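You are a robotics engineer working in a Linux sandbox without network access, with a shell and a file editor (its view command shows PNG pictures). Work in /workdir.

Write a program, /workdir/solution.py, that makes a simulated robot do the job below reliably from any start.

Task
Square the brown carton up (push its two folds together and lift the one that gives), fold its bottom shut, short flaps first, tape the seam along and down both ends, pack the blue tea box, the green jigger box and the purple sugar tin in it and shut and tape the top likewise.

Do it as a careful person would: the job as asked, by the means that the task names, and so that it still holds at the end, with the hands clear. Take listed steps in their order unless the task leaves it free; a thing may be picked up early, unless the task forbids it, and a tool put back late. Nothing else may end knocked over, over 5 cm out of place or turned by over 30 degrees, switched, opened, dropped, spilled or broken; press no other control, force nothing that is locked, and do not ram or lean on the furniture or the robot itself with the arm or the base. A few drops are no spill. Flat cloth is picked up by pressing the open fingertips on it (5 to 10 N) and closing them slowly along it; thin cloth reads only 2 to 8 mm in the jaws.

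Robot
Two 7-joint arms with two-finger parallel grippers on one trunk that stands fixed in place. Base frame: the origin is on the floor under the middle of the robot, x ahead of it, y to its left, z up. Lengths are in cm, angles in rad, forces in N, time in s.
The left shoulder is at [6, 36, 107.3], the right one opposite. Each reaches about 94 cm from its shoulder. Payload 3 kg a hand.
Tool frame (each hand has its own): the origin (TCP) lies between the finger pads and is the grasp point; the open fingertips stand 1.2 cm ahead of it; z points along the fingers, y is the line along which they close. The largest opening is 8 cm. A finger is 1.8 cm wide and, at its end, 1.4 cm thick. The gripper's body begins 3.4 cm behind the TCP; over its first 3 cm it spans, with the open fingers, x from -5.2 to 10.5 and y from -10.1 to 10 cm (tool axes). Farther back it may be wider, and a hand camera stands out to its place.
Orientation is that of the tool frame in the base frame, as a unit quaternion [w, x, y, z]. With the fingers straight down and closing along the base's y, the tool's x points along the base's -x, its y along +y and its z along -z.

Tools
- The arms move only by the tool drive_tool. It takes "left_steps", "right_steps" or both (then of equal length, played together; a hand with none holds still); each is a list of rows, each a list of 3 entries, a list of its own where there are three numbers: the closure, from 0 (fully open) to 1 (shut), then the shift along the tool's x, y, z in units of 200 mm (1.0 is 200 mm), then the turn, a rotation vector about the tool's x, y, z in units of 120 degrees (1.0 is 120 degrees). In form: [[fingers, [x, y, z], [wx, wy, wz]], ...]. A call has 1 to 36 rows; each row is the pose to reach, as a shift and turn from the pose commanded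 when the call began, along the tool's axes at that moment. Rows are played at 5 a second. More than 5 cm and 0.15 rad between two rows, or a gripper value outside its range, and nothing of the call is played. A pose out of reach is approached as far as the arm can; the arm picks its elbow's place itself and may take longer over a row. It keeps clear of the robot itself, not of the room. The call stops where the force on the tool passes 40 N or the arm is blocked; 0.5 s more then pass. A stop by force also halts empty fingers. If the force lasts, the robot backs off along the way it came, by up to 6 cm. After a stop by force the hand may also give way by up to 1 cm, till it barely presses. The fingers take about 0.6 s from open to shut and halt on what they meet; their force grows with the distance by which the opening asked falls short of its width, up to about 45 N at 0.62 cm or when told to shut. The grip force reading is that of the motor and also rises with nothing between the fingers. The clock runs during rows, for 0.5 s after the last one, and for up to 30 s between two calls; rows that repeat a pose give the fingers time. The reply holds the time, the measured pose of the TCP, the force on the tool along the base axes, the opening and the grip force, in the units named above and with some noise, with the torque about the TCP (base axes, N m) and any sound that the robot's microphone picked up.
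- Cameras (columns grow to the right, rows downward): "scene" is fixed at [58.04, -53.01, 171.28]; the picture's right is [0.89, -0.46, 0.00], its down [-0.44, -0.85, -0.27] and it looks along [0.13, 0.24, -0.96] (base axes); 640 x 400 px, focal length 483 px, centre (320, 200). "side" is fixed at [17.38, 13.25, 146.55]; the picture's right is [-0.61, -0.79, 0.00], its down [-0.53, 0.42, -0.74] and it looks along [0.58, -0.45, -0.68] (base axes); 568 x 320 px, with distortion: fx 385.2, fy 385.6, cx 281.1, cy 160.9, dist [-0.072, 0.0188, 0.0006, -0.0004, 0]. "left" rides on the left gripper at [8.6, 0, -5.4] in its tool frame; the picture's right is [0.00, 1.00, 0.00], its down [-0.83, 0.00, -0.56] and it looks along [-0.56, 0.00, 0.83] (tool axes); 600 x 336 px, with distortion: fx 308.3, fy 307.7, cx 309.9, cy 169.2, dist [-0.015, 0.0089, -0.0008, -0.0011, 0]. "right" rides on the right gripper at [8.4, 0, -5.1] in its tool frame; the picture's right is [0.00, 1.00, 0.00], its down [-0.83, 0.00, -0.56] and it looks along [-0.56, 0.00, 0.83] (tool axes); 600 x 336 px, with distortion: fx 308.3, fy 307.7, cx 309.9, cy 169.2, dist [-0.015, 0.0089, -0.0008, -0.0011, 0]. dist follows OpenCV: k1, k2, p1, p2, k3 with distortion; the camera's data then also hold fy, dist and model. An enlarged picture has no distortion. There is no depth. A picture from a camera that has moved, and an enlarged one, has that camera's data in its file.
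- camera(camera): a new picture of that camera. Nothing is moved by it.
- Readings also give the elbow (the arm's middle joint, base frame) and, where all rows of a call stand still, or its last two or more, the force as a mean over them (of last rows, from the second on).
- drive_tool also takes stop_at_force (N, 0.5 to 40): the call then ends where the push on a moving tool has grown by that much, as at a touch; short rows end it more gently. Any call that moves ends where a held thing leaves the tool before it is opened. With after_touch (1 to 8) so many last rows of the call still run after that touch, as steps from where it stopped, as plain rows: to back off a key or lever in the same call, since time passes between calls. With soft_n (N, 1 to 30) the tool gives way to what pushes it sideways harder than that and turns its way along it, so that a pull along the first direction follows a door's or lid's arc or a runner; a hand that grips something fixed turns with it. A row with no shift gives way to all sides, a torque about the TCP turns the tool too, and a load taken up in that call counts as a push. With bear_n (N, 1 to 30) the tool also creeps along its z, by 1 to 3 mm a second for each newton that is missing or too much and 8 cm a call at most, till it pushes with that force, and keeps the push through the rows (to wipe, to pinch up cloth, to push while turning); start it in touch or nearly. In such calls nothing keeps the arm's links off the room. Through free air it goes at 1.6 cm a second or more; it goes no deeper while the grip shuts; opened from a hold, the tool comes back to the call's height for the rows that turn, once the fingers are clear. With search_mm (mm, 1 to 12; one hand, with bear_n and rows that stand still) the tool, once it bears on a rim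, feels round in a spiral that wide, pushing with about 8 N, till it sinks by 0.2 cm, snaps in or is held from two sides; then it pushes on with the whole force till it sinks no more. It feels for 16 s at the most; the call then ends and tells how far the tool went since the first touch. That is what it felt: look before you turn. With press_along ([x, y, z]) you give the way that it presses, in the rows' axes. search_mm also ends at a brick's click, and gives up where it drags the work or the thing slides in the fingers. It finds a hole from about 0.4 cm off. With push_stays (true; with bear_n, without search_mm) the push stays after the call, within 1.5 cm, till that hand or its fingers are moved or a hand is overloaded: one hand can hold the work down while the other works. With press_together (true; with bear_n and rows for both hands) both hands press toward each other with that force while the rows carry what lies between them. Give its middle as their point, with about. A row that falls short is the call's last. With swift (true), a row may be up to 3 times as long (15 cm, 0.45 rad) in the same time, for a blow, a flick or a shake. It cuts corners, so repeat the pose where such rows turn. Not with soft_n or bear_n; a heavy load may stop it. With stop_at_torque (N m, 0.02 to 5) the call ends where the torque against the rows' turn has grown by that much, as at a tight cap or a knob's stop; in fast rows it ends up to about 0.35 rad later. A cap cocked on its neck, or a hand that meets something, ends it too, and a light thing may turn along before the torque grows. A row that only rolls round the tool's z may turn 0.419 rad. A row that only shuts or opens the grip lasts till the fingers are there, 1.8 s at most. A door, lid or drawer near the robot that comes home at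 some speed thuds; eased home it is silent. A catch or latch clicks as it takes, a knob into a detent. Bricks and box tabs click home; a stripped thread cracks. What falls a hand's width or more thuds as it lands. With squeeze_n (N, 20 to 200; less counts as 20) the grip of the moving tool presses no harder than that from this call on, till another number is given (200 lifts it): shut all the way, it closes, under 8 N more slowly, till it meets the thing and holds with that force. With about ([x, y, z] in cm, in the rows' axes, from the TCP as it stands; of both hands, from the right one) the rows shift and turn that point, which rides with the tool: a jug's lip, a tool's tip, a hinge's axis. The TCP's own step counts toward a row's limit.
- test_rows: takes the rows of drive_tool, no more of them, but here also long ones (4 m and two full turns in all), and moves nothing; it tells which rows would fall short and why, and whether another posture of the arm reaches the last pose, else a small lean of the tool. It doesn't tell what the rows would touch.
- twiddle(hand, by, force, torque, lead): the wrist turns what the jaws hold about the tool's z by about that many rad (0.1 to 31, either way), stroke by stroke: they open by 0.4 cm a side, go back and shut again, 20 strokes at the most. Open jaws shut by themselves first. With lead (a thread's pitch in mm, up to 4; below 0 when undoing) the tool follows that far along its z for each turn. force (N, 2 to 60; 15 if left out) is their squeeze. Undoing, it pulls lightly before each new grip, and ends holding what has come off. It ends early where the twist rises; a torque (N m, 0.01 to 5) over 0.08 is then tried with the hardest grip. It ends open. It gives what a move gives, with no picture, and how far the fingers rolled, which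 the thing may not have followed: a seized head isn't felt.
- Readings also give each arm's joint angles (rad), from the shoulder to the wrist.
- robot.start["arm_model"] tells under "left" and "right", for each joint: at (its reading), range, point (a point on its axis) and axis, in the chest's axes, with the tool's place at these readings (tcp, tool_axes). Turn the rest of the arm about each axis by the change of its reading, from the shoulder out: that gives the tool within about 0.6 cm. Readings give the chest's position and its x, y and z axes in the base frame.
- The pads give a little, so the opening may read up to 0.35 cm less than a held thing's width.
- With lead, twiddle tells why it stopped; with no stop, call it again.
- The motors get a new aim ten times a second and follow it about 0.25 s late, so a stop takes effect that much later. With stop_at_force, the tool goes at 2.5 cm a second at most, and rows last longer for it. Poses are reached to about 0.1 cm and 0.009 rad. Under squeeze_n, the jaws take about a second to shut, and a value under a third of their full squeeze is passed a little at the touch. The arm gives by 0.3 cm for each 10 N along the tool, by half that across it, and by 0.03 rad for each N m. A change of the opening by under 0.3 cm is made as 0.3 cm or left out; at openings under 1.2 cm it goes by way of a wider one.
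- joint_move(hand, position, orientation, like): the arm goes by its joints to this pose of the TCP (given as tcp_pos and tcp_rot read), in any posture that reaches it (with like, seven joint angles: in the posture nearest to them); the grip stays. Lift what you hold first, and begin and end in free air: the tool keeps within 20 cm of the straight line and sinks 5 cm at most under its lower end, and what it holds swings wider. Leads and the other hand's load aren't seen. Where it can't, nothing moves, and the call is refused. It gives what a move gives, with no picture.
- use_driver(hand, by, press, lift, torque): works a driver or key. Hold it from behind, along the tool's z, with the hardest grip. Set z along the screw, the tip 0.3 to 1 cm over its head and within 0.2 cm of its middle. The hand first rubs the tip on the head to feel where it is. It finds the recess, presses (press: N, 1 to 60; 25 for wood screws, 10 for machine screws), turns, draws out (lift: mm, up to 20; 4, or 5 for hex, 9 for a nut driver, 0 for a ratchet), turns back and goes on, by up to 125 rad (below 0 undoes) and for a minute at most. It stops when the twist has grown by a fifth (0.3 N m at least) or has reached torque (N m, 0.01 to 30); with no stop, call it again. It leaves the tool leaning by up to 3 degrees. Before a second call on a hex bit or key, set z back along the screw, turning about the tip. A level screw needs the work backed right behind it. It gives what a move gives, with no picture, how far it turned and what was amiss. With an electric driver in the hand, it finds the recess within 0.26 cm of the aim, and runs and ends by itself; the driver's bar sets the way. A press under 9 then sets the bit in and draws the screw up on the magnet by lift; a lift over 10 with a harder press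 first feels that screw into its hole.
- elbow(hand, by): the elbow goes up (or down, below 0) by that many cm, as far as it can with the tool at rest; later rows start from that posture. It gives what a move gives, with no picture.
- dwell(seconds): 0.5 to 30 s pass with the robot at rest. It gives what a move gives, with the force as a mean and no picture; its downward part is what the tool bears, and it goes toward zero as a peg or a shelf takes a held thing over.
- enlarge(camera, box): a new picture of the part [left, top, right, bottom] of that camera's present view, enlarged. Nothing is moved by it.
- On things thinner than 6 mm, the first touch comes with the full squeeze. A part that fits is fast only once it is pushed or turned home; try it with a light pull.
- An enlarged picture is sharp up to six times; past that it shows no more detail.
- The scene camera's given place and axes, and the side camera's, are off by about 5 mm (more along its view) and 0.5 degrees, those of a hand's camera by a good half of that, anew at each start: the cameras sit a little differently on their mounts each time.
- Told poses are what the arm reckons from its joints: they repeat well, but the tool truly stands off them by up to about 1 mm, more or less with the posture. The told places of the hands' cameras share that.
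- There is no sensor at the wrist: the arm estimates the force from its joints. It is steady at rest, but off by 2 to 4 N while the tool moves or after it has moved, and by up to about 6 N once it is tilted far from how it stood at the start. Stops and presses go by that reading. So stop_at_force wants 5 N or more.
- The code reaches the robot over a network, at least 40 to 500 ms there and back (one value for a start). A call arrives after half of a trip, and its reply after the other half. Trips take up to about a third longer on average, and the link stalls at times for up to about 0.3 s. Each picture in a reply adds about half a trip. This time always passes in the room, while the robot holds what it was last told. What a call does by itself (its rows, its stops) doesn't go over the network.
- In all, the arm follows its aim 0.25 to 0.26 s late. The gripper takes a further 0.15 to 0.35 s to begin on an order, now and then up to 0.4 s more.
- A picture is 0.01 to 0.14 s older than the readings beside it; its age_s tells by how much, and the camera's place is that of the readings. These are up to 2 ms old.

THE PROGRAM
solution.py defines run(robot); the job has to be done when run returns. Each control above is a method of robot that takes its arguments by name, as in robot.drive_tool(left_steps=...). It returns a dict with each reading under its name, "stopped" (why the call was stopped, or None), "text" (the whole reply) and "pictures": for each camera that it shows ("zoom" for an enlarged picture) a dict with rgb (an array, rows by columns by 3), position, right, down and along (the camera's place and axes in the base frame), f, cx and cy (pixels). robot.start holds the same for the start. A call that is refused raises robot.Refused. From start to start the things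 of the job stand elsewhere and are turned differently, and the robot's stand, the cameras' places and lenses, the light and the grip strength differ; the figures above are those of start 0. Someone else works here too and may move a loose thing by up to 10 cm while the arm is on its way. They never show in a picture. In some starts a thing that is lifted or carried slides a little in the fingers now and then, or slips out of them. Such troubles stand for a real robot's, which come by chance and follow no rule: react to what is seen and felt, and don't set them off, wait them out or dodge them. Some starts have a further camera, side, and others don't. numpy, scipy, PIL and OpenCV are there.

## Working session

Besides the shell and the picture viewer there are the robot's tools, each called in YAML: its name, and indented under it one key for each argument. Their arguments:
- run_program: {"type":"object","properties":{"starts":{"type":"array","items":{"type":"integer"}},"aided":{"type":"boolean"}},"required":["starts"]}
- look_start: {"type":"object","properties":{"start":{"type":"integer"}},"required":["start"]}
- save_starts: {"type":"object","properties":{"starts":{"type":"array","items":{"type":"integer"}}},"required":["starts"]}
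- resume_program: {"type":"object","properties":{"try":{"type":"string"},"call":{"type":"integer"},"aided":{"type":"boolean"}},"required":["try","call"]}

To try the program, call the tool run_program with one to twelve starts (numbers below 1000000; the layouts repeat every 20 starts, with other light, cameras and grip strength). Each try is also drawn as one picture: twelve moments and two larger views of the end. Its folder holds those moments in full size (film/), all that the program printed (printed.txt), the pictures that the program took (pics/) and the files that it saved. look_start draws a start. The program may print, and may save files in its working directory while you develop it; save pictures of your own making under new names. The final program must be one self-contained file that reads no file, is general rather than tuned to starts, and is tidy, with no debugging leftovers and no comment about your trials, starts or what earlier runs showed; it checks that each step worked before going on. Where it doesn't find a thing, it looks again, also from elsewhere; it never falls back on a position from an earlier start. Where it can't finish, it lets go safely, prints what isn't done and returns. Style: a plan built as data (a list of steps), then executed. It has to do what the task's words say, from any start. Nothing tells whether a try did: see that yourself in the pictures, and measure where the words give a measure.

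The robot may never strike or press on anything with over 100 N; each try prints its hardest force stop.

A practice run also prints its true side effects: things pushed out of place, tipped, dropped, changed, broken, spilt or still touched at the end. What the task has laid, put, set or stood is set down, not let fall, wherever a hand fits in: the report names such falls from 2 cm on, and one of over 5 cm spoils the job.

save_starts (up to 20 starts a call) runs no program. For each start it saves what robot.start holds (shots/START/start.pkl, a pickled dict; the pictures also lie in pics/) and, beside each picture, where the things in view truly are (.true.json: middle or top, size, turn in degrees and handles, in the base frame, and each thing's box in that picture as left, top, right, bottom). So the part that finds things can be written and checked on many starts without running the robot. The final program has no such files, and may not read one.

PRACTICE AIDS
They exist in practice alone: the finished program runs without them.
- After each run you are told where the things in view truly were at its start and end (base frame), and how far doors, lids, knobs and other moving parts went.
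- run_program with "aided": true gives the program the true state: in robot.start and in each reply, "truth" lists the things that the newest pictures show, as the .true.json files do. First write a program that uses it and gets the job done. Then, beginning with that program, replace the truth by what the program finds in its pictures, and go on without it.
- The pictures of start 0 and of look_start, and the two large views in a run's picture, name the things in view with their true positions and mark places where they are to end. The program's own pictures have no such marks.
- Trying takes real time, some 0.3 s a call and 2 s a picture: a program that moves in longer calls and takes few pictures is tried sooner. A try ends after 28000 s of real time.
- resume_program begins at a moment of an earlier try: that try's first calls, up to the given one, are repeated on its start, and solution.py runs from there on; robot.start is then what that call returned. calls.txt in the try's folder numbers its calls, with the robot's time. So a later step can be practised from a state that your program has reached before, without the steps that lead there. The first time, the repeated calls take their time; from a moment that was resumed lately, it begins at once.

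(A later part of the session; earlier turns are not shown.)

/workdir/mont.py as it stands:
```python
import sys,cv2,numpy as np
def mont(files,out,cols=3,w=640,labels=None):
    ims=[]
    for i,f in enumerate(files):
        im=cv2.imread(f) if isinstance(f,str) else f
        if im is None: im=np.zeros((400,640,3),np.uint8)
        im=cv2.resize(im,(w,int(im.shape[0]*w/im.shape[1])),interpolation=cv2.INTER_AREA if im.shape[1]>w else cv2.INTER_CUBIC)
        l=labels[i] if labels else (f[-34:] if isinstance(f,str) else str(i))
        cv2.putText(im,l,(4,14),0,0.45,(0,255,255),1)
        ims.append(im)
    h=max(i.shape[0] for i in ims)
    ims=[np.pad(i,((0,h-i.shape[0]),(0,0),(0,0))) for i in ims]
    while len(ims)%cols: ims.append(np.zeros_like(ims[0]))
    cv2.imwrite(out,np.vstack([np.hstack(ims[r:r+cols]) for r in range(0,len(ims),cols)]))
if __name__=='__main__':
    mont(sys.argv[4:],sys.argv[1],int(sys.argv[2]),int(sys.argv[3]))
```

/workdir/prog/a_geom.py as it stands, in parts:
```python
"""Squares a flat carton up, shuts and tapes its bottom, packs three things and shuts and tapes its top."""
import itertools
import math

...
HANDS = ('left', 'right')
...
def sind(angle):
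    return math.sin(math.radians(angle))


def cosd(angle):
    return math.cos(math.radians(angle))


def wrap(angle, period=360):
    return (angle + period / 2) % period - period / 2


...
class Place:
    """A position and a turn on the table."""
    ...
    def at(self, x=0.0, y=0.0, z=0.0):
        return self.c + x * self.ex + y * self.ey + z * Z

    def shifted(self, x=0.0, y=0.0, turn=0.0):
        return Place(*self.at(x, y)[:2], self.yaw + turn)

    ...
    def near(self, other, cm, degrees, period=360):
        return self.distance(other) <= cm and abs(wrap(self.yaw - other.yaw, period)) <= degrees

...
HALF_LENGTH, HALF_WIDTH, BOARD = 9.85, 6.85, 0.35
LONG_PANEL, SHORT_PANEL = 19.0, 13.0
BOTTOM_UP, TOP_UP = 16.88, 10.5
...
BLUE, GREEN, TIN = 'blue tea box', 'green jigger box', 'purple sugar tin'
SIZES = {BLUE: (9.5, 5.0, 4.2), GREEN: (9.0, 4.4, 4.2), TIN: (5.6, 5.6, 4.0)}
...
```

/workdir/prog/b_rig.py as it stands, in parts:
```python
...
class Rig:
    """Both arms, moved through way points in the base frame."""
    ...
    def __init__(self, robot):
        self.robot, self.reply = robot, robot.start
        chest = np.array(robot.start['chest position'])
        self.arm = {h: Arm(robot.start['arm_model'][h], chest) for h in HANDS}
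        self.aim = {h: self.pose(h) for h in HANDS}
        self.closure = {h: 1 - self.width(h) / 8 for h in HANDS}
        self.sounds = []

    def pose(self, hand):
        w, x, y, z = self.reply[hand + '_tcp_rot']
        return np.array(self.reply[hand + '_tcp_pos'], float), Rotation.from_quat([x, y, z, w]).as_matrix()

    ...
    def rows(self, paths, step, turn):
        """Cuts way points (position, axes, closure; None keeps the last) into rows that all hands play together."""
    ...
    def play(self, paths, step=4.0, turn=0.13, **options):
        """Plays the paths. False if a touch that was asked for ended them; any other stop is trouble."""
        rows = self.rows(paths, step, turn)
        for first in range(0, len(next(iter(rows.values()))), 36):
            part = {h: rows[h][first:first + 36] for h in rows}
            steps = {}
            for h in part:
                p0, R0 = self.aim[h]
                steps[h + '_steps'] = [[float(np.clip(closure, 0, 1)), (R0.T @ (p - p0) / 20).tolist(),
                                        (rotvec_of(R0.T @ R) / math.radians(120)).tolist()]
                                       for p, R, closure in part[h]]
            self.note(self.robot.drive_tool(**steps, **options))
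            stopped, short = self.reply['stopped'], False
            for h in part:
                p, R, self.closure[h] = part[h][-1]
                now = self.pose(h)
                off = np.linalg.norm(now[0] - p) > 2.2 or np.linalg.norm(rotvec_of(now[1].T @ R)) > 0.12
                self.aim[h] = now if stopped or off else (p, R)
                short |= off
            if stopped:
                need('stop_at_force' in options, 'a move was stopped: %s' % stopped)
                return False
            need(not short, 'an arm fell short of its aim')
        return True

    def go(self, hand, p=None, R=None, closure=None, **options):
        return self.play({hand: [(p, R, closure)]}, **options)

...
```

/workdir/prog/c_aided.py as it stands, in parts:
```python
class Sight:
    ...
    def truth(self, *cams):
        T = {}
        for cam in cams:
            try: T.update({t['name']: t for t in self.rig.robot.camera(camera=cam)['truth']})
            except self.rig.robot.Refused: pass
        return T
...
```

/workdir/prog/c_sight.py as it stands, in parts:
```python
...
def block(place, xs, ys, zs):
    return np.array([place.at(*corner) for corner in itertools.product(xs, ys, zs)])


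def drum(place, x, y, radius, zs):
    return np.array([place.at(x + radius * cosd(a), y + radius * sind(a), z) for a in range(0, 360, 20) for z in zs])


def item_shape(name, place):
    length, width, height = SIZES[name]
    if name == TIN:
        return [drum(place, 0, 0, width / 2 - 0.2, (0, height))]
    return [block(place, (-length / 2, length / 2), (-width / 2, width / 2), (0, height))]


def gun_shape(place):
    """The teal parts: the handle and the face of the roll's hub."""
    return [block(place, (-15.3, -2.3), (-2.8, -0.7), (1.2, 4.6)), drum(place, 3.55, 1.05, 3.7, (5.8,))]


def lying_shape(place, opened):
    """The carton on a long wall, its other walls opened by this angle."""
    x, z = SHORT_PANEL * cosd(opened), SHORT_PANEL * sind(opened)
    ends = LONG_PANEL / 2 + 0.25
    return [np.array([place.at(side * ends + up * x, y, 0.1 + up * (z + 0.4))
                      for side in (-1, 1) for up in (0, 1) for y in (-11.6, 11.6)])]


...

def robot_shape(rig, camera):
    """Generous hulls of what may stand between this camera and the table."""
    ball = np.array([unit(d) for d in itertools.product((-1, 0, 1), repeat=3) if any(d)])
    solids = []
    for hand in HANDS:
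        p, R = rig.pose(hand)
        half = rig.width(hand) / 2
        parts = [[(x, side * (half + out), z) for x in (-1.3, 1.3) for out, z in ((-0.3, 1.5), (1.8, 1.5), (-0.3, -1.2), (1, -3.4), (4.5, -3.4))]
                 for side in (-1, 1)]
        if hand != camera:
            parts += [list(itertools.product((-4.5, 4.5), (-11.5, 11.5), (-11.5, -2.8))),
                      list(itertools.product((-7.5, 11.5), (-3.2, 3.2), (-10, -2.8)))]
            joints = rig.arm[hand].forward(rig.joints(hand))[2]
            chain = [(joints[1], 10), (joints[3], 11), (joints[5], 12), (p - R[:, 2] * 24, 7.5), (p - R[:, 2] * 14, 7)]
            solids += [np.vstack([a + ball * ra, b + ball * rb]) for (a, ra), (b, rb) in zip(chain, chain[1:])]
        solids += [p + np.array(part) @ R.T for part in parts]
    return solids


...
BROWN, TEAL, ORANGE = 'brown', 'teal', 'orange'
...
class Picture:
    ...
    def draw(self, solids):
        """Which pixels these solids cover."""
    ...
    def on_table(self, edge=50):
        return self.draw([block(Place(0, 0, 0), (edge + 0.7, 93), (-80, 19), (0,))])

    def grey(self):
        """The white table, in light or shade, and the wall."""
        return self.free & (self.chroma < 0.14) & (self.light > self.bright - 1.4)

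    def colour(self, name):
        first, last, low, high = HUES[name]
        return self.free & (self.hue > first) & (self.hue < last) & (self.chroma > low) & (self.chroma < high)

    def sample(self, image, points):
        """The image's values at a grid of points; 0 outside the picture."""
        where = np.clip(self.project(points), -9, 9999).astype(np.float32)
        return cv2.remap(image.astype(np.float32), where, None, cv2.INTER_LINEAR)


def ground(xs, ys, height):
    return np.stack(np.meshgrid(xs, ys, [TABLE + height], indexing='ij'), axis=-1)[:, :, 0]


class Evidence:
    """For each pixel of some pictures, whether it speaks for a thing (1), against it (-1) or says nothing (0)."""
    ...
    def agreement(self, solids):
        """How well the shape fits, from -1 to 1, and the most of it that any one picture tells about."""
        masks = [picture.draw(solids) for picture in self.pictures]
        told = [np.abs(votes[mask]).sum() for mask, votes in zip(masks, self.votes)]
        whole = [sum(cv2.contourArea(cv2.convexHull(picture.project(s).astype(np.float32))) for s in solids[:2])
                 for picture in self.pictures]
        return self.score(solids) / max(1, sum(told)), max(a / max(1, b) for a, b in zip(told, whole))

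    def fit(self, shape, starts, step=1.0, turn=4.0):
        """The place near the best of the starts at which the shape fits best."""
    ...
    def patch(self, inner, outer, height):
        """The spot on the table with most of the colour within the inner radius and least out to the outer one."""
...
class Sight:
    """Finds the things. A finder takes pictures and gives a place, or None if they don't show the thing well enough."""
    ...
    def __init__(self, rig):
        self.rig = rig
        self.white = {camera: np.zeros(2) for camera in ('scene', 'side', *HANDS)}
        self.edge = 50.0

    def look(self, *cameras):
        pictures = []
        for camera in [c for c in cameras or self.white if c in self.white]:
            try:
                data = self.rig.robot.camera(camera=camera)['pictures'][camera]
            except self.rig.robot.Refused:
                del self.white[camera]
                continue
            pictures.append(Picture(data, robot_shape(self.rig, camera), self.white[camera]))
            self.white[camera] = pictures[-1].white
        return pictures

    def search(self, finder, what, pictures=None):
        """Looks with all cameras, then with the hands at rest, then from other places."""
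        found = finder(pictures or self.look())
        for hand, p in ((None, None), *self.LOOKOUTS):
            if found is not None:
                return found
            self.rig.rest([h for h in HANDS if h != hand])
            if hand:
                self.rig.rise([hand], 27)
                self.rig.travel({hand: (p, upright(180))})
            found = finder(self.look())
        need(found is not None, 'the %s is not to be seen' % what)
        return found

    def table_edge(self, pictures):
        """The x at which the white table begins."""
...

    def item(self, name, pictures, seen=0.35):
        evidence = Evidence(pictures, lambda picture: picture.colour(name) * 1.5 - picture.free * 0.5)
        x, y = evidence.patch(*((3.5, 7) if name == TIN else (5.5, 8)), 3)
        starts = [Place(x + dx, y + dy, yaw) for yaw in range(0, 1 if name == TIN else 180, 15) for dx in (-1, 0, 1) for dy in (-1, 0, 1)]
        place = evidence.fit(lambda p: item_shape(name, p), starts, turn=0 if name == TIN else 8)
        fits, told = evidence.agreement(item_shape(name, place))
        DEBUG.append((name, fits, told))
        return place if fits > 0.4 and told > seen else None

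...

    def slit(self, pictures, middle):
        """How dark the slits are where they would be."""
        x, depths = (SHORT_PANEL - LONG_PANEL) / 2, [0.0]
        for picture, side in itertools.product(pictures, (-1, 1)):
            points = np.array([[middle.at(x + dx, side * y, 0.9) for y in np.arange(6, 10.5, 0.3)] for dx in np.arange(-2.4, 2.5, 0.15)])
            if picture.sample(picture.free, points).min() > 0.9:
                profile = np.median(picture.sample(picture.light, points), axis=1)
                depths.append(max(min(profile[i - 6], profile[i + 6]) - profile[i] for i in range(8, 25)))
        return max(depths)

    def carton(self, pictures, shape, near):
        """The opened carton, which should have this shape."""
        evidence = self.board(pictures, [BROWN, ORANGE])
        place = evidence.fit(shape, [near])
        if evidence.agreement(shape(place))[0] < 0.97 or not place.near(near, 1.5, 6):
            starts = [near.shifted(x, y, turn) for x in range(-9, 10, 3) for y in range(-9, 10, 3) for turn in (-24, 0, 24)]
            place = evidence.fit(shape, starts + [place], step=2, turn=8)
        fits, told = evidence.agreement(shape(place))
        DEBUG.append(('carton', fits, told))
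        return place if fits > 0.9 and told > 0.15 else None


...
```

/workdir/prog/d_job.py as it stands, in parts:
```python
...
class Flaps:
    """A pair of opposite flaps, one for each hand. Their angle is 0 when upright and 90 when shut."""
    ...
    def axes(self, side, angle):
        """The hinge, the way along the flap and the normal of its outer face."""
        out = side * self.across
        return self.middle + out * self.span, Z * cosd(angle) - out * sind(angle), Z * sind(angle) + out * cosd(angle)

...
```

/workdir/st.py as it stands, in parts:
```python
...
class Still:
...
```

View /workdir/v/m.png

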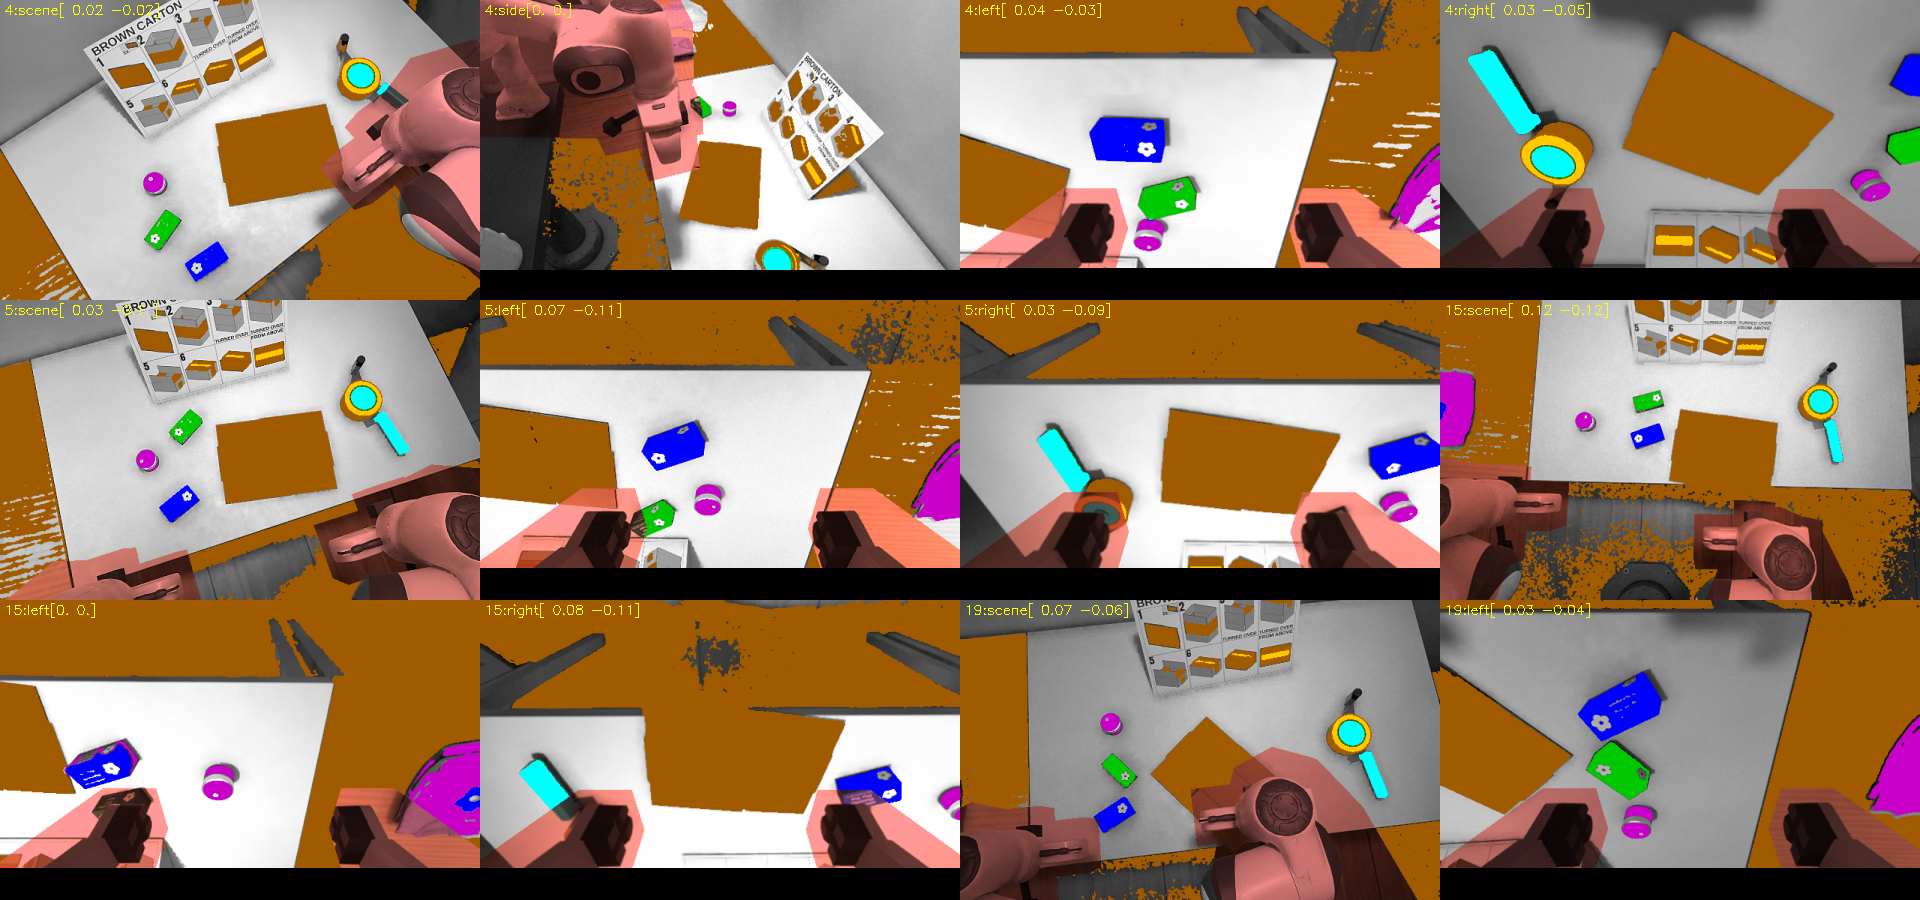

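```bash
cd /workdir; cat > t1.py <<'E'
from st import *
ims=[]
for k in (4,5,15,19):
    r=Still(k); S=Sight(Rig(r)); P=S.look()
    ev=Evidence(P, lambda picture: picture.colour(TIN) * 1.5 - picture.free * 0.5)
    print(k, ev.patch(3.5,7,3), lay.truth(k)[TIN]['centre'])
    xs, ys = np.arange(44, 100, 0.5), np.arange(-85, 46, 0.5)
    for p,v in zip(P,ev.votes):
        s=p.sample(v>0.3, ground(xs,ys,3)); print('  ',s.shape,s.sum())
    seen = np.max([p.sample(v > 0.3, ground(xs, ys, 3)) for p,v in zip(P,ev.votes)], axis=0)
    ims.append(cv2.cvtColor((seen*255).astype(np.uint8),cv2.COLOR_GRAY2BGR))
mont(ims,'v/m.png',2,600)
E
python3 t1.py
```

```text
4 (np.float64(85.0), np.float64(-74.5)) [87.8, 2.7, 76.0]
   (112, 262) 80.953125
   (112, 262) 129.26465
   (112, 262) 138.27637
   (112, 262) 140.95508
5 (np.float64(84.5), np.float64(-57.5)) [80.1, -0.3, 76.0]
   (112, 262) 87.18945
   (112, 262) 322.0498
   (112, 262) 345.00488
   (112, 262) 155.7793
15 (np.float64(74.0), np.float64(-2.5)) [81.1, 13.5, 76.0]
   (112, 262) 80.4834
   (112, 262) 146.16797
   (112, 262) 138.87305
   (112, 262) 60.520508
19 (np.float64(82.0), np.float64(-26.0)) [89.5, 7.0, 76.0]
   (112, 262) 84.4668
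   (112, 262) 138.53223
   (112, 262) 144.38086
   (112, 262) 48.87793
```

View /workdir/v/m.png

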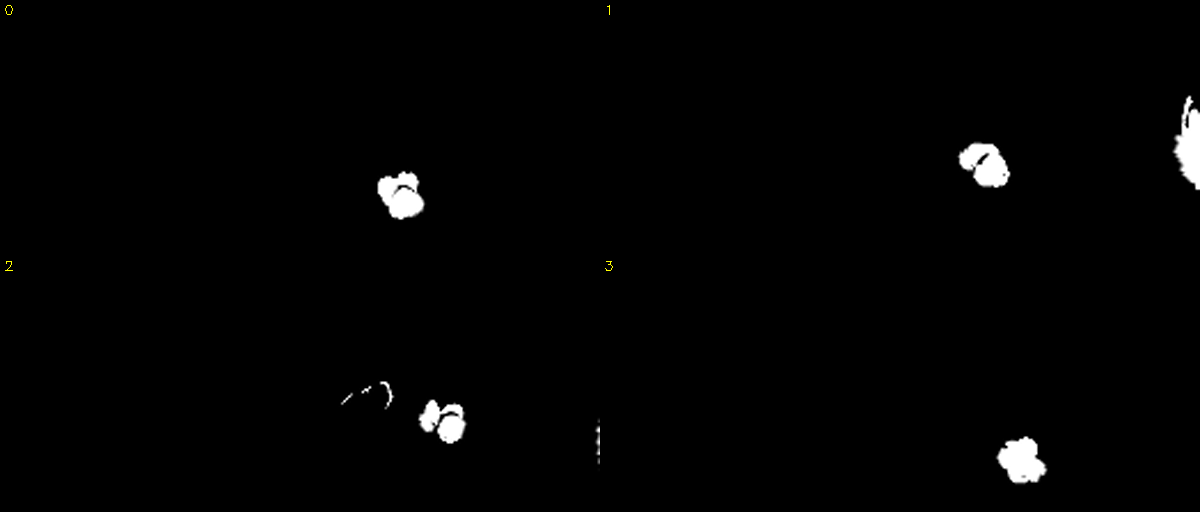

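```bash
cd /workdir; cp -r prog prog_ctx5; python3 - <<'E'
import re
def sub(path, old, new, count=1):
    s = open(path).read()
    assert old in s, (path, old[:60])
    open(path, 'w').write(s.replace(old, new, count))

# ---------------- geometry
A='prog/a_geom.py'
sub(A, 'import itertools\n', 'import collections\nimport contextlib\nimport itertools\n')

# ---------------- rig
B='prog/b_rig.py'
sub(B, "        self.sounds = []\n", "        self.sounds, self.trail = [], []\n")
sub(B, """            stopped, short = self.reply['stopped'], False
            for h in part:
""", """            stopped, short = self.reply['stopped'], False
            self.extend_trail(part)
            for h in part:
""")
sub(B, """    def go(self, hand,""", """    def extend_trail(self, rows):
        \"\"\"Notes the rows of a call, as far as they were played.\"\"\"
        now = {h: self.pose(h) for h in rows}
        misses = sum(np.array([np.linalg.norm(p - now[h][0]) + 5 * np.linalg.norm(R - now[h][1]) for p, R, _ in rows[h]])
                     for h in rows)
        still = {h: (*self.aim[h], self.closure[h]) for h in HANDS}
        played = len(misses) - int(np.argmin(misses[::-1]))
        self.trail += [{**still, **{h: rows[h][k] for h in rows}} for k in range(played)]

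    @contextlib.contextmanager
    def retracing(self):
        \"\"\"Should trouble come up, the hands go back the way they came.\"\"\"
        self.trail = [{h: (*self.aim[h], self.closure[h]) for h in HANDS}]
        try:
            yield
        except Trouble:
            self.play({h: [poses[h] for poses in reversed(self.trail)] for h in HANDS})
            raise

    def go(self, hand,""")

# ---------------- sight
C='prog/c_sight.py'
s=open(C).read()
a=s.index('def lying_shape'); b=s.index('def robot_shape')
s=s[:a]+'''class Lying(collections.namedtuple('Lying', 'opened')):
    """The carton on a long wall, its other walls opened by this angle."""

    def shape(self, place):
        x, z = SHORT_PANEL * cosd(self.opened), SHORT_PANEL * sind(self.opened)
        ends = LONG_PANEL / 2 + 0.25
        return [np.array([place.at(side * ends + up * x, y, 0.1 + up * (z + 0.4))
                          for side in (-1, 1) for up in (0, 1) for y in (-11.6, 11.6)])]


class Standing(collections.namedtuple('Standing', 'top short long')):
    """The carton on end: its height, and the angles of its upper flaps, two of each kind."""

    def shape(self, place):
        solids = [block(place, (-HALF_LENGTH, HALF_LENGTH), (-HALF_WIDTH, HALF_WIDTH), (0, self.top - 0.4))]
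        for pair, half in (('short', HALF_WIDTH - 0.7), ('long', HALF_LENGTH - 0.6)):
            flaps = Flaps(place, self.top, pair)
            for side, angle in zip((-1, 1), getattr(self, pair)):
                hinge, along, _ = flaps.axes(side, angle)
                solids.append(np.array([hinge + along * r + np.cross(flaps.across, Z) * s
                                        for r in (0, flaps.length) for s in (-half, half)]))
        return solids


FLAT, TUBE = Lying(2), Lying(90)


'''+s[b:]
a=s.index('    def item(self, name, pictures'); b=s.index('    def slit(self')
s=s[:a]+'''    def item(self, pictures, name, near=None):
        evidence = Evidence(pictures, lambda picture: picture.colour(name) * 1.5 - picture.free * 0.5)
        x, y = evidence.patch(6, 9, 3)
        starts = [Place(x + dx, y + dy, yaw) for yaw in range(0, 1 if name == TIN else 180, 15)
                  for dx in (-1.5, 0, 1.5) for dy in (-1.5, 0, 1.5)]
        place = evidence.fit(lambda p: item_shape(name, p), starts + ([near] if near else []), turn=0 if name == TIN else 8)
        fits, told = evidence.agreement(item_shape(name, place))
        around = evidence.agreement([drum(place, 0, 0, SIZES[name][0], (0, 4))])[0]
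        DEBUG.append((name, fits, told, around))
        if fits < 0.4 or told < 0.35 or around > fits - 0.3:
            return None
        if near:
            return Place(*place.c[:2], near.yaw + (0 if name == TIN else wrap(place.yaw - near.yaw, 180)))
        return place

    def gun(self, pictures, near=None):
        evidence = Evidence(pictures, lambda picture: picture.colour(TEAL) * 2.0 - picture.free)
        x, y = evidence.patch(5, 7, 5.8)
        starts = [Place(x, y, yaw).shifted(-3.55, -1.05) for yaw in range(-180, 180, 6)]
        place = evidence.fit(gun_shape, starts + ([near] if near else []))
        parts = [evidence.agreement([solid]) for solid in gun_shape(place)]
        DEBUG.append(('gun', parts))
        return place if all(fits > 0.3 and told > 0.2 for fits, told in parts) else None

    def board(self, pictures):
        def votes(picture):
            return (picture.colour(BROWN) | picture.colour(ORANGE)) * picture.on_table(self.edge) * 1.0 - picture.grey()
        return Evidence(pictures, votes)

    def flat(self, pictures, near=None):
        """The flat carton. The slits between its upper flaps tell at which end the fold gives."""
        evidence = self.board(pictures)
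        x, y = evidence.patch(14, 14, 0.5)
        starts = [Place(x + dx, y + dy, yaw) for yaw in range(-180, 0, 15) for dx in (-3, 0, 3) for dy in (-3, 0, 3)]
        starts += [near.shifted(SHORT_PANEL / 2)] if near else []
        middle = evidence.fit(lambda p: FLAT.shape(p.shifted(-SHORT_PANEL / 2)), starts, step=2)
        fits, told = evidence.agreement(FLAT.shape(middle.shifted(-SHORT_PANEL / 2)))
        slits = self.slit(pictures, middle) - self.slit(pictures, middle.shifted(turn=180))
        DEBUG.append(('flat', fits, told, slits))
        if near and abs(near.ex @ middle.ex) > 0.7:
            slits = near.ex @ middle.ex
        if fits < 0.82 or told < 0.3 or abs(slits) < 0.1:
            return None
        return middle.shifted(turn=0 if slits > 0 else 180).shifted(-SHORT_PANEL / 2)

'''+s[b:]
a=s.index('    def carton(self')
s=s[:a]+'''    def carton(self, pictures, form, near):
        """The carton, which should have this form and stand about there."""
        if form == FLAT:
            return self.flat(pictures, near)
        evidence = self.board(pictures)
        place = evidence.fit(form.shape, [near])
        if evidence.agreement(form.shape(place))[0] < 0.9 or not place.near(near, 1.5, 6):
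            starts = [near.shifted(x, y, turn) for x in range(-9, 10, 3) for y in range(-9, 10, 3) for turn in (-24, 0, 24)]
            place = evidence.fit(form.shape, starts + [place], step=2, turn=8)
        fits, told = evidence.agreement(form.shape(place))
        DEBUG.append(('carton', fits, told))
        return place if fits > 0.8 and told > 0.15 else None

    def prefers(self, pictures, shape, other):
        """From -1 to 1, how much more the pictures speak for one shape of the carton than for another."""
        evidence = self.board(pictures)
        masks = [picture.draw(shape) * 1.0 - picture.draw(other) for picture in pictures]
        told = sum(np.abs(votes * mask).sum() for votes, mask in zip(evidence.votes, masks))
        result = sum((votes * mask).sum() for votes, mask in zip(evidence.votes, masks)) / (told + 100)
        DEBUG.append(('prefers', result, told))
        return result

    def inside(self, pictures, name, carton):
        """How many square cm of the thing are seen through the carton's opening."""
        points = np.array([[carton.at(x, y, TOP_UP) for x in np.arange(-9, 9.1, 0.5)] for y in np.arange(-6, 6.1, 0.5)])
        result = max(picture.sample(picture.colour(name), points).sum() / 4 for picture in pictures)
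        DEBUG.append(('inside', result))
        return result

    def taped(self, pictures, carton, top):
        """The share of the seam that is seen to be under tape, or None if the seam is hidden."""
        points = np.array([[carton.at(x, y, top) for y in np.arange(-1.5, 1.6, 0.5)] for x in np.arange(-8.5, 8.6, 0.5)])
        shares = [(picture.sample(picture.colour(ORANGE), points).mean(axis=1) > 0.5).mean()
                  for picture in pictures if picture.sample(picture.free, points).mean() > 0.95]
        DEBUG.append(('taped', shares))
        return max(shares, default=None)


DEBUG = []
'''
open(C,'w').write(s)
sub(C, '''    def search(self, finder, what, pictures=None):
        """Looks with all cameras, then with the hands at rest, then from other places."""
        found = finder(pictures or self.look())
''', '''    def search(self, what, finder, *arguments):
        """Looks with all cameras, then with the hands at rest, then from other places."""
        found = finder(self.look(), *arguments)
''')
sub(C, "            found = finder(self.look())\n", "            found = finder(self.look(), *arguments)\n")
sub(C, '''    def look(self, *cameras):
        pictures = []
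        for camera in [c for c in cameras or self.white if c in self.white]:
''', '''    def look(self, cameras=None):
        """New pictures; a camera that turns out not to be there is forgotten."""
        pictures = []
        for camera in [c for c in self.white if c in (cameras or self.white)]:
''')
sub(C, "        self.edge = 50.0\n", "        self.edge, self.pictures = 50.0, []\n")
sub(C, """            self.white[camera] = pictures[-1].white
        return pictures
""", """            self.white[camera] = pictures[-1].white
        self.pictures = pictures
        return pictures
""")
E
cat > st1.py <<'E'
from st import *
ks=[int(a) for a in sys.argv[1:] if a.isdigit()]; cams=[a for a in sys.argv[1:] if not a.isdigit()]
for k in ks:
    r=Still(k); S=Sight(Rig(r)); T={}
    for j in (k%20,k%20+20): T.update(lay.truth(j))
    t=time.time(); P=S.look(cams); e=S.table_edge(P); S.edge=e or 50; out='%2d e=%s'%(k,e)
    def err(p,n,per):
        d=DEBUG.pop()[1:]; info=' '.join('%.1f'%v for v in np.ravel(d))
        if p is None: return ' | %s NONE (%s)'%(n[0],info)
        if n not in T: return ' | %s %.1f,%.1f,%.0f'%(n[0],*p.c[:2],p.yaw)
        return ' | %s %.1f %+.0f'%(n[0],np.linalg.norm(p.c[:2]-T[n]['centre'][:2]),wrap(p.yaw-T[n]['yaw'],per))
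    for n in SIZES: out+=err(S.item(P,n),n,180 if n!=TIN else 1e-3)
    out+=err(S.flat(P),'brown carton',360)+err(S.gun(P),'teal tape gun',360)
    print(out)
E
python3 st1.py $(seq 0 39)
```

```text
 0 e=52.75 | b 0.3 +2 | g 0.4 -0 | p 0.3 -0 | b 0.2 +0 | t 75.4,-69.7,6
 1 e=52.5 | b 0.1 -1 | g 0.3 +2 | p 0.2 +0 | b 0.3 -1 | t 73.8,-64.2,12
 2 e=57.0 | b 0.7 -0 | g 0.6 -2 | p 0.5 -0 | b 0.6 +1 | t 80.0,-69.4,12
 3 e=51.75 | b 0.1 +0 | g 0.4 +2 | p 0.1 -0 | b 0.2 -1 | t NONE (-0.5 1.0 0.2 1.0)
 4 e=52.75 | b 0.2 +2 | g 0.3 +1 | p 0.2 +0 | b 0.1 +0 | t 0.1 +2
 5 e=52.75 | b 0.3 -0 | g 0.5 -1 | p 0.4 -0 | b 0.3 -0 | t 0.1 -1
 6 e=57.5 | b 0.2 +1 | g 0.2 +0 | p 0.1 -0 | b 0.1 -1 | t NONE (-0.1 1.0 0.3 0.9)
 7 e=52.25 | b 0.3 +1 | g 0.1 -2 | p 0.1 +0 | b 0.2 +1 | t 74.6,-64.4,13
 8 e=52.5 | b 0.4 -1 | g 0.4 +2 | p 0.4 -0 | b 0.4 -1 | t NONE (-0.2 1.0 0.1 1.0)
 9 e=52.5 | b 0.1 +0 | g 0.2 +0 | p 0.1 +0 | b 0.4 +0 | t 75.4,-70.8,7
10 e=52.75 | b 0.3 -1 | g 0.3 +0 | p 0.3 +0 | b 0.3 -0 | t 0.6 -0
11 e=53.0 | b 0.0 +0 | g 0.5 -0 | p 0.3 +0 | b 0.3 -0 | t NONE (-0.0 1.0 0.4 1.0)
12 e=52.5 | b 0.6 -2 | g 0.2 +0 | p 0.9 -0 | b 0.5 +0 | t 0.5 +4
13 e=57.75 | b 0.0 +0 | g 0.1 -2 | p 0.1 +0 | b 0.3 +1 | t 80.1,-59.1,13
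14 e=52.75 | b 0.3 -2 | g 0.3 -1 | p 0.2 +0 | b 0.2 -0 | t 75.1,-70.4,14
15 e=62.5 | b 0.2 +3 | g 0.1 -5 | p 0.3 +0 | b 0.4 -0 | t NONE (-0.1 1.0 0.0 1.0)
16 e=57.25 | b 0.5 +0 | g 0.5 -2 | p 0.6 +0 | b 0.3 -0 | t 79.8,-60.4,10
17 e=52.75 | b 0.1 -0 | g 0.3 -0 | p 0.4 +0 | b 0.2 -0 | t 0.5 +2
18 e=52.25 | b 0.3 +0 | g 0.2 +2 | p 0.1 +0 | b 0.3 +0 | t 75.4,-59.9,11
19 e=52.25 | b 0.2 +2 | g 0.3 +2 | p 0.2 +0 | b 0.3 -0 | t 0.9 -0
20 e=52.5 | b 0.2 -0 | g 0.4 -1 | p 0.5 -0 | b 0.4 -1 | t 75.0,-70.4,10
21 e=52.5 | b 0.5 -2 | g 0.5 -2 | p 0.2 +0 | b 0.2 -0 | t NONE (0.1 1.0 0.3 1.0)
22 e=58.25 | b 0.3 -1 | g 0.7 -2 | p 1.5 -0 | b 0.2 +0 | t 80.5,-70.3,10
23 e=52.5 | b 0.3 -0 | g 0.5 +1 | p 0.4 -0 | b 0.2 -0 | t NONE (0.1 0.3 0.4 1.0)
24 e=53.0 | b 0.1 +0 | g 0.0 +2 | p 0.0 +0 | b 0.4 +1 | t 0.6 -1
25 e=53.25 | b 0.2 +0 | g 0.7 -2 | p 0.3 -0 | b 0.6 +0 | t 0.7 -4
26 e=58.0 | b 0.9 -0 | g 0.5 +0 | p 0.9 -0 | b 0.7 -0 | t 81.1,-60.3,10
27 e=52.5 | b 0.4 +0 | g 0.2 -0 | p 0.3 +0 | b 0.4 +0 | t 74.5,-64.6,8
28 e=52.25 | b 0.6 +0 | g 0.6 +4 | p 0.5 -0 | b 0.3 +0 | t NONE (-0.2 1.0 0.1 1.0)
29 e=52.5 | b 0.5 +2 | g 0.7 +2 | p 0.7 +0 | b 0.4 +0 | t NONE (-0.3 1.1 0.6 0.9)
30 e=52.75 | b 0.2 -1 | g 0.5 +0 | p 0.3 +0 | b 0.4 +1 | t 0.9 +6
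31 e=53.25 | b 0.2 +0 | g 0.1 -0 | p 0.1 +0 | b 0.5 +1 | t 0.4 +2
32 e=52.75 | b 0.2 -1 | g 0.2 +0 | p 0.4 -0 | b 0.2 +0 | t 0.7 +0
33 e=57.5 | b 0.3 +0 | g 0.1 -2 | p 0.5 +0 | b 0.2 +0 | t 79.8,-59.9,11
34 e=52.75 | b 0.4 +0 | g 0.2 +0 | p 0.2 +0 | b 0.2 -0 | t NONE (-0.3 1.1 0.5 1.0)
35 e=62.5 | b 0.1 +1 | g 0.3 +1 | p 0.2 +0 | b 0.3 -1 | t 84.9,-60.4,8
36 e=57.5 | b 0.6 -0 | g 0.7 -3 | p 0.8 +0 | b 0.5 -0 | t 79.9,-59.5,14
37 e=52.75 | b 0.4 +0 | g 0.3 +0 | p 0.2 +0 | b 0.6 -0 | t 0.4 -2
38 e=52.25 | b 0.4 +0 | g 0.4 +1 | p 0.0 +0 | b 0.8 -0 | t 74.0,-59.5,10
39 e=52.75 | b 0.3 +0 | g 0.4 +3 | p 0.5 +0 | b 0.5 -0 | t 0.8 +1
```

```bash
cd /workdir; python3 - <<'E'
def sub(path, old, new, count=1):
    s = open(path).read()
    assert old in s, (path, old[:60])
    open(path, 'w').write(s.replace(old, new, count))
C='prog/c_sight.py'
sub(C, """        x, y = evidence.patch(5, 7, 5.8)
        starts = [Place(x, y, yaw).shifted(-3.55, -1.05) for yaw in range(-180, 180, 6)]
""", """        x, y = evidence.patch(15, 15, 5)
        starts = [Place(x + dx, y + dy, yaw).shifted(3.5) for yaw in range(-180, 180, 15) for dx in (-2, 0, 2) for dy in (-2, 0, 2)]
""")
E
python3 st1.py $(seq 0 39) | cut -d'|' -f6 | paste - - - - ; python3 st1.py $(seq 0 19) scene | cut -d'|' -f6 | paste - - - -;  python3 st1.py $(seq 0 19) right | cut -d'|' -f6 | paste - - - -
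```

```text
 t 75.2,-69.7,6	 t 73.9,-64.0,12	 t 79.9,-69.5,12	 t 74.9,-59.8,10
 t 0.1 +2	 t 0.0 -0	 t 80.2,-59.5,11	 t 74.6,-64.5,13
 t 0.4 -1	 t 75.4,-70.5,9	 t 0.3 -2	 t 0.4 +0
 t 0.6 +2	 t 80.2,-59.2,13	 t 75.2,-70.5,14	 t 85.2,-60.0,10
 t 79.5,-60.6,9	 t 0.4 +2	 t 75.4,-59.9,12	 t 1.0 -1
 t 74.9,-70.4,10	 t 75.2,-65.1,8	 t 80.9,-70.6,8	 t 75.0,-60.8,12
 t 0.4 -1	 t 0.9 -4	 t 81.2,-60.2,10	 t 74.7,-64.6,10
 t 0.3 +0	 t 75.0,-69.7,13	 t 0.8 +6	 t 0.8 +1
 t 0.7 +0	 t 79.6,-59.8,11	 t 75.2,-69.7,12	 t 84.7,-60.2,8
 t 79.7,-59.4,14	 t 0.5 -1	 t 74.2,-59.6,10	 t 0.8 +0
 t NONE (0.0 1.0 0.6 0.1)	 t 73.1,-63.9,10	 t NONE (-0.1 1.0 0.7 0.0)	 t 74.5,-60.1,10
 t NONE (-0.0 1.0 0.7 0.1)	 t 1.7 +1	 t 80.0,-59.7,11	 t NONE (0.4 1.0 0.0 0.0)
 t 0.5 -0	 t 76.0,-70.8,11	 t NONE (0.8 0.4 0.0 0.0)	 t NONE (1.0 0.4 0.0 0.0)
 t 1.2 +2	 t NONE (0.0 0.0 0.0 0.0)	 t NONE (0.9 0.5 0.0 0.0)	 t 84.9,-59.8,12
 t 79.3,-60.6,10	 t NONE (-0.1 1.0 0.2 0.5)	 t 76.3,-59.4,11	 t 1.7 +0
 t 65.3,-70.9,152	 t NONE (0.7 0.9 0.0 0.0)	 t 79.9,-69.3,13	 t NONE (0.1 0.7 0.4 1.0)
 t 0.1 +2	 t 9.2 +146	 t NONE (0.6 0.0 0.5 0.9)	 t 74.9,-64.0,13
 t 9.9 +134	 t NONE (0.1 0.8 0.6 1.0)	 t 1.1 +1	 t 0.5 +1
 t 0.8 +4	 t 80.0,-58.9,15	 t NONE (0.9 0.7 0.8 0.2)	 t 75.0,-61.8,143
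 t NONE (0.2 0.7 0.5 1.0)	 t 0.4 +2	 t NONE (0.8 0.9 0.0 0.0)	 t NONE (-0.1 1.0 0.9 0.4)
```

```bash
cd /workdir; python3 - <<'E'
def sub(path, old, new, count=1):
    s = open(path).read()
    assert old in s, (path, old[:60])
    open(path, 'w').write(s.replace(old, new, count))
C='prog/c_sight.py'
sub(C, """        x, y = evidence.patch(15, 15, 5)
        starts = [Place(x + dx, y + dy, yaw).shifted(3.5) for yaw in range(-180, 180, 15) for dx in (-2, 0, 2) for dy in (-2, 0, 2)]
        place = evidence.fit(gun_shape, starts + ([near] if near else []))
        parts = [evidence.agreement([solid]) for solid in gun_shape(place)]
        DEBUG.append(('gun', parts))
        return place if all(fits > 0.3 and told > 0.2 for fits, told in parts) else None
""", """        x, y = evidence.patch(4, 4, 5)
        starts = [[Place(x, y, yaw).shifted(-u, -v) for yaw in range(-180, 180, 6)]
                  for u, v in ((3.55, 1.05), (-5, -1.75), (-9, -1.75), (-13, -1.75))] + ([[near]] if near else [])
        place = evidence.fit(gun_shape, [evidence.fit(gun_shape, group) for group in starts])
        parts = [evidence.agreement([solid]) for solid in gun_shape(place)]
        DEBUG.append(('gun', parts))
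        enough = 0.2 if near and place.near(near, 2, 10) else 0.7
        return place if all(fits > 0.3 and told > enough for fits, told in parts) else None
""")
E
python3 st1.py $(seq 0 39) | cut -d'|' -f6 | paste - - - - ; python3 st1.py $(seq 0 19) scene | cut -d'|' -f6 | paste - - - -;  python3 st1.py $(seq 0 19) right | cut -d'|' -f6 | paste - - - -
```

```text
 t 75.2,-69.7,6	 t 74.0,-64.1,12	 t 79.9,-69.5,11	 t 74.9,-59.7,9
 t 0.2 +2	 t 0.1 -1	 t 80.0,-59.8,8	 t NONE (0.7 0.9 0.0 0.0)
 t 0.3 -1	 t 75.5,-70.7,8	 t 0.2 -4	 t 0.3 +0
 t 0.6 +3	 t NONE (0.9 0.4 0.5 0.8)	 t 75.1,-70.4,14	 t 85.3,-59.9,9
 t 79.5,-60.4,10	 t 0.4 +2	 t 75.3,-60.1,10	 t 0.9 -0
 t 75.0,-70.4,10	 t 75.1,-65.0,9	 t 80.7,-70.5,9	 t 74.9,-60.8,12
 t 0.6 +0	 t 0.8 -5	 t 81.3,-60.3,10	 t 74.6,-64.6,8
 t 0.3 +0	 t 75.0,-69.7,13	 t 0.9 +6	 t 0.8 +2
 t 0.7 -0	 t 79.6,-59.9,10	 t 75.3,-69.7,13	 t 84.6,-60.2,8
 t 79.9,-59.5,14	 t NONE (0.7 0.6 0.5 0.9)	 t 74.3,-59.6,9	 t 0.9 +1
 t NONE (0.8 0.1 0.9 0.9)	 t 73.2,-64.0,10	 t NONE (0.9 0.0 0.8 0.9)	 t 74.3,-60.1,10
 t NONE (0.9 0.1 0.8 0.9)	 t 1.5 +0	 t 79.8,-59.8,11	 t NONE (0.8 0.4 0.7 0.9)
 t 0.5 +0	 t 76.2,-70.8,12	 t NONE (0.0 0.0 0.9 0.6)	 t NONE (0.0 0.0 0.9 0.6)
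 t NONE (0.8 0.6 0.8 0.9)	 t NONE (0.0 0.0 0.0 0.0)	 t NONE (0.0 0.0 0.9 0.9)	 t 84.9,-59.8,11
 t 79.3,-60.6,10	 t NONE (0.8 0.3 0.7 0.9)	 t 76.0,-59.4,11	 t 1.8 +0
 t NONE (0.8 0.8 0.0 0.0)	 t NONE (0.7 0.9 0.0 0.0)	 t 79.8,-69.2,12	 t NONE (0.7 0.9 0.0 0.0)
 t 0.2 +0	 t NONE (0.8 0.9 -0.0 0.0)	 t NONE (0.8 0.6 0.0 0.0)	 t 75.0,-64.1,12
 t NONE (0.8 0.7 0.0 0.0)	 t NONE (0.8 0.9 0.0 0.0)	 t 1.2 +1	 t 0.4 +0
 t NONE (0.9 0.7 0.0 0.0)	 t NONE (0.9 0.4 0.8 0.8)	 t NONE (0.9 0.7 0.0 0.0)	 t NONE (0.8 0.7 0.0 0.0)
 t NONE (0.8 0.9 0.0 0.0)	 t NONE (0.8 0.9 0.0 0.0)	 t NONE (0.8 0.9 0.0 0.0)	 t NONE (0.9 0.2 0.8 0.9)
```

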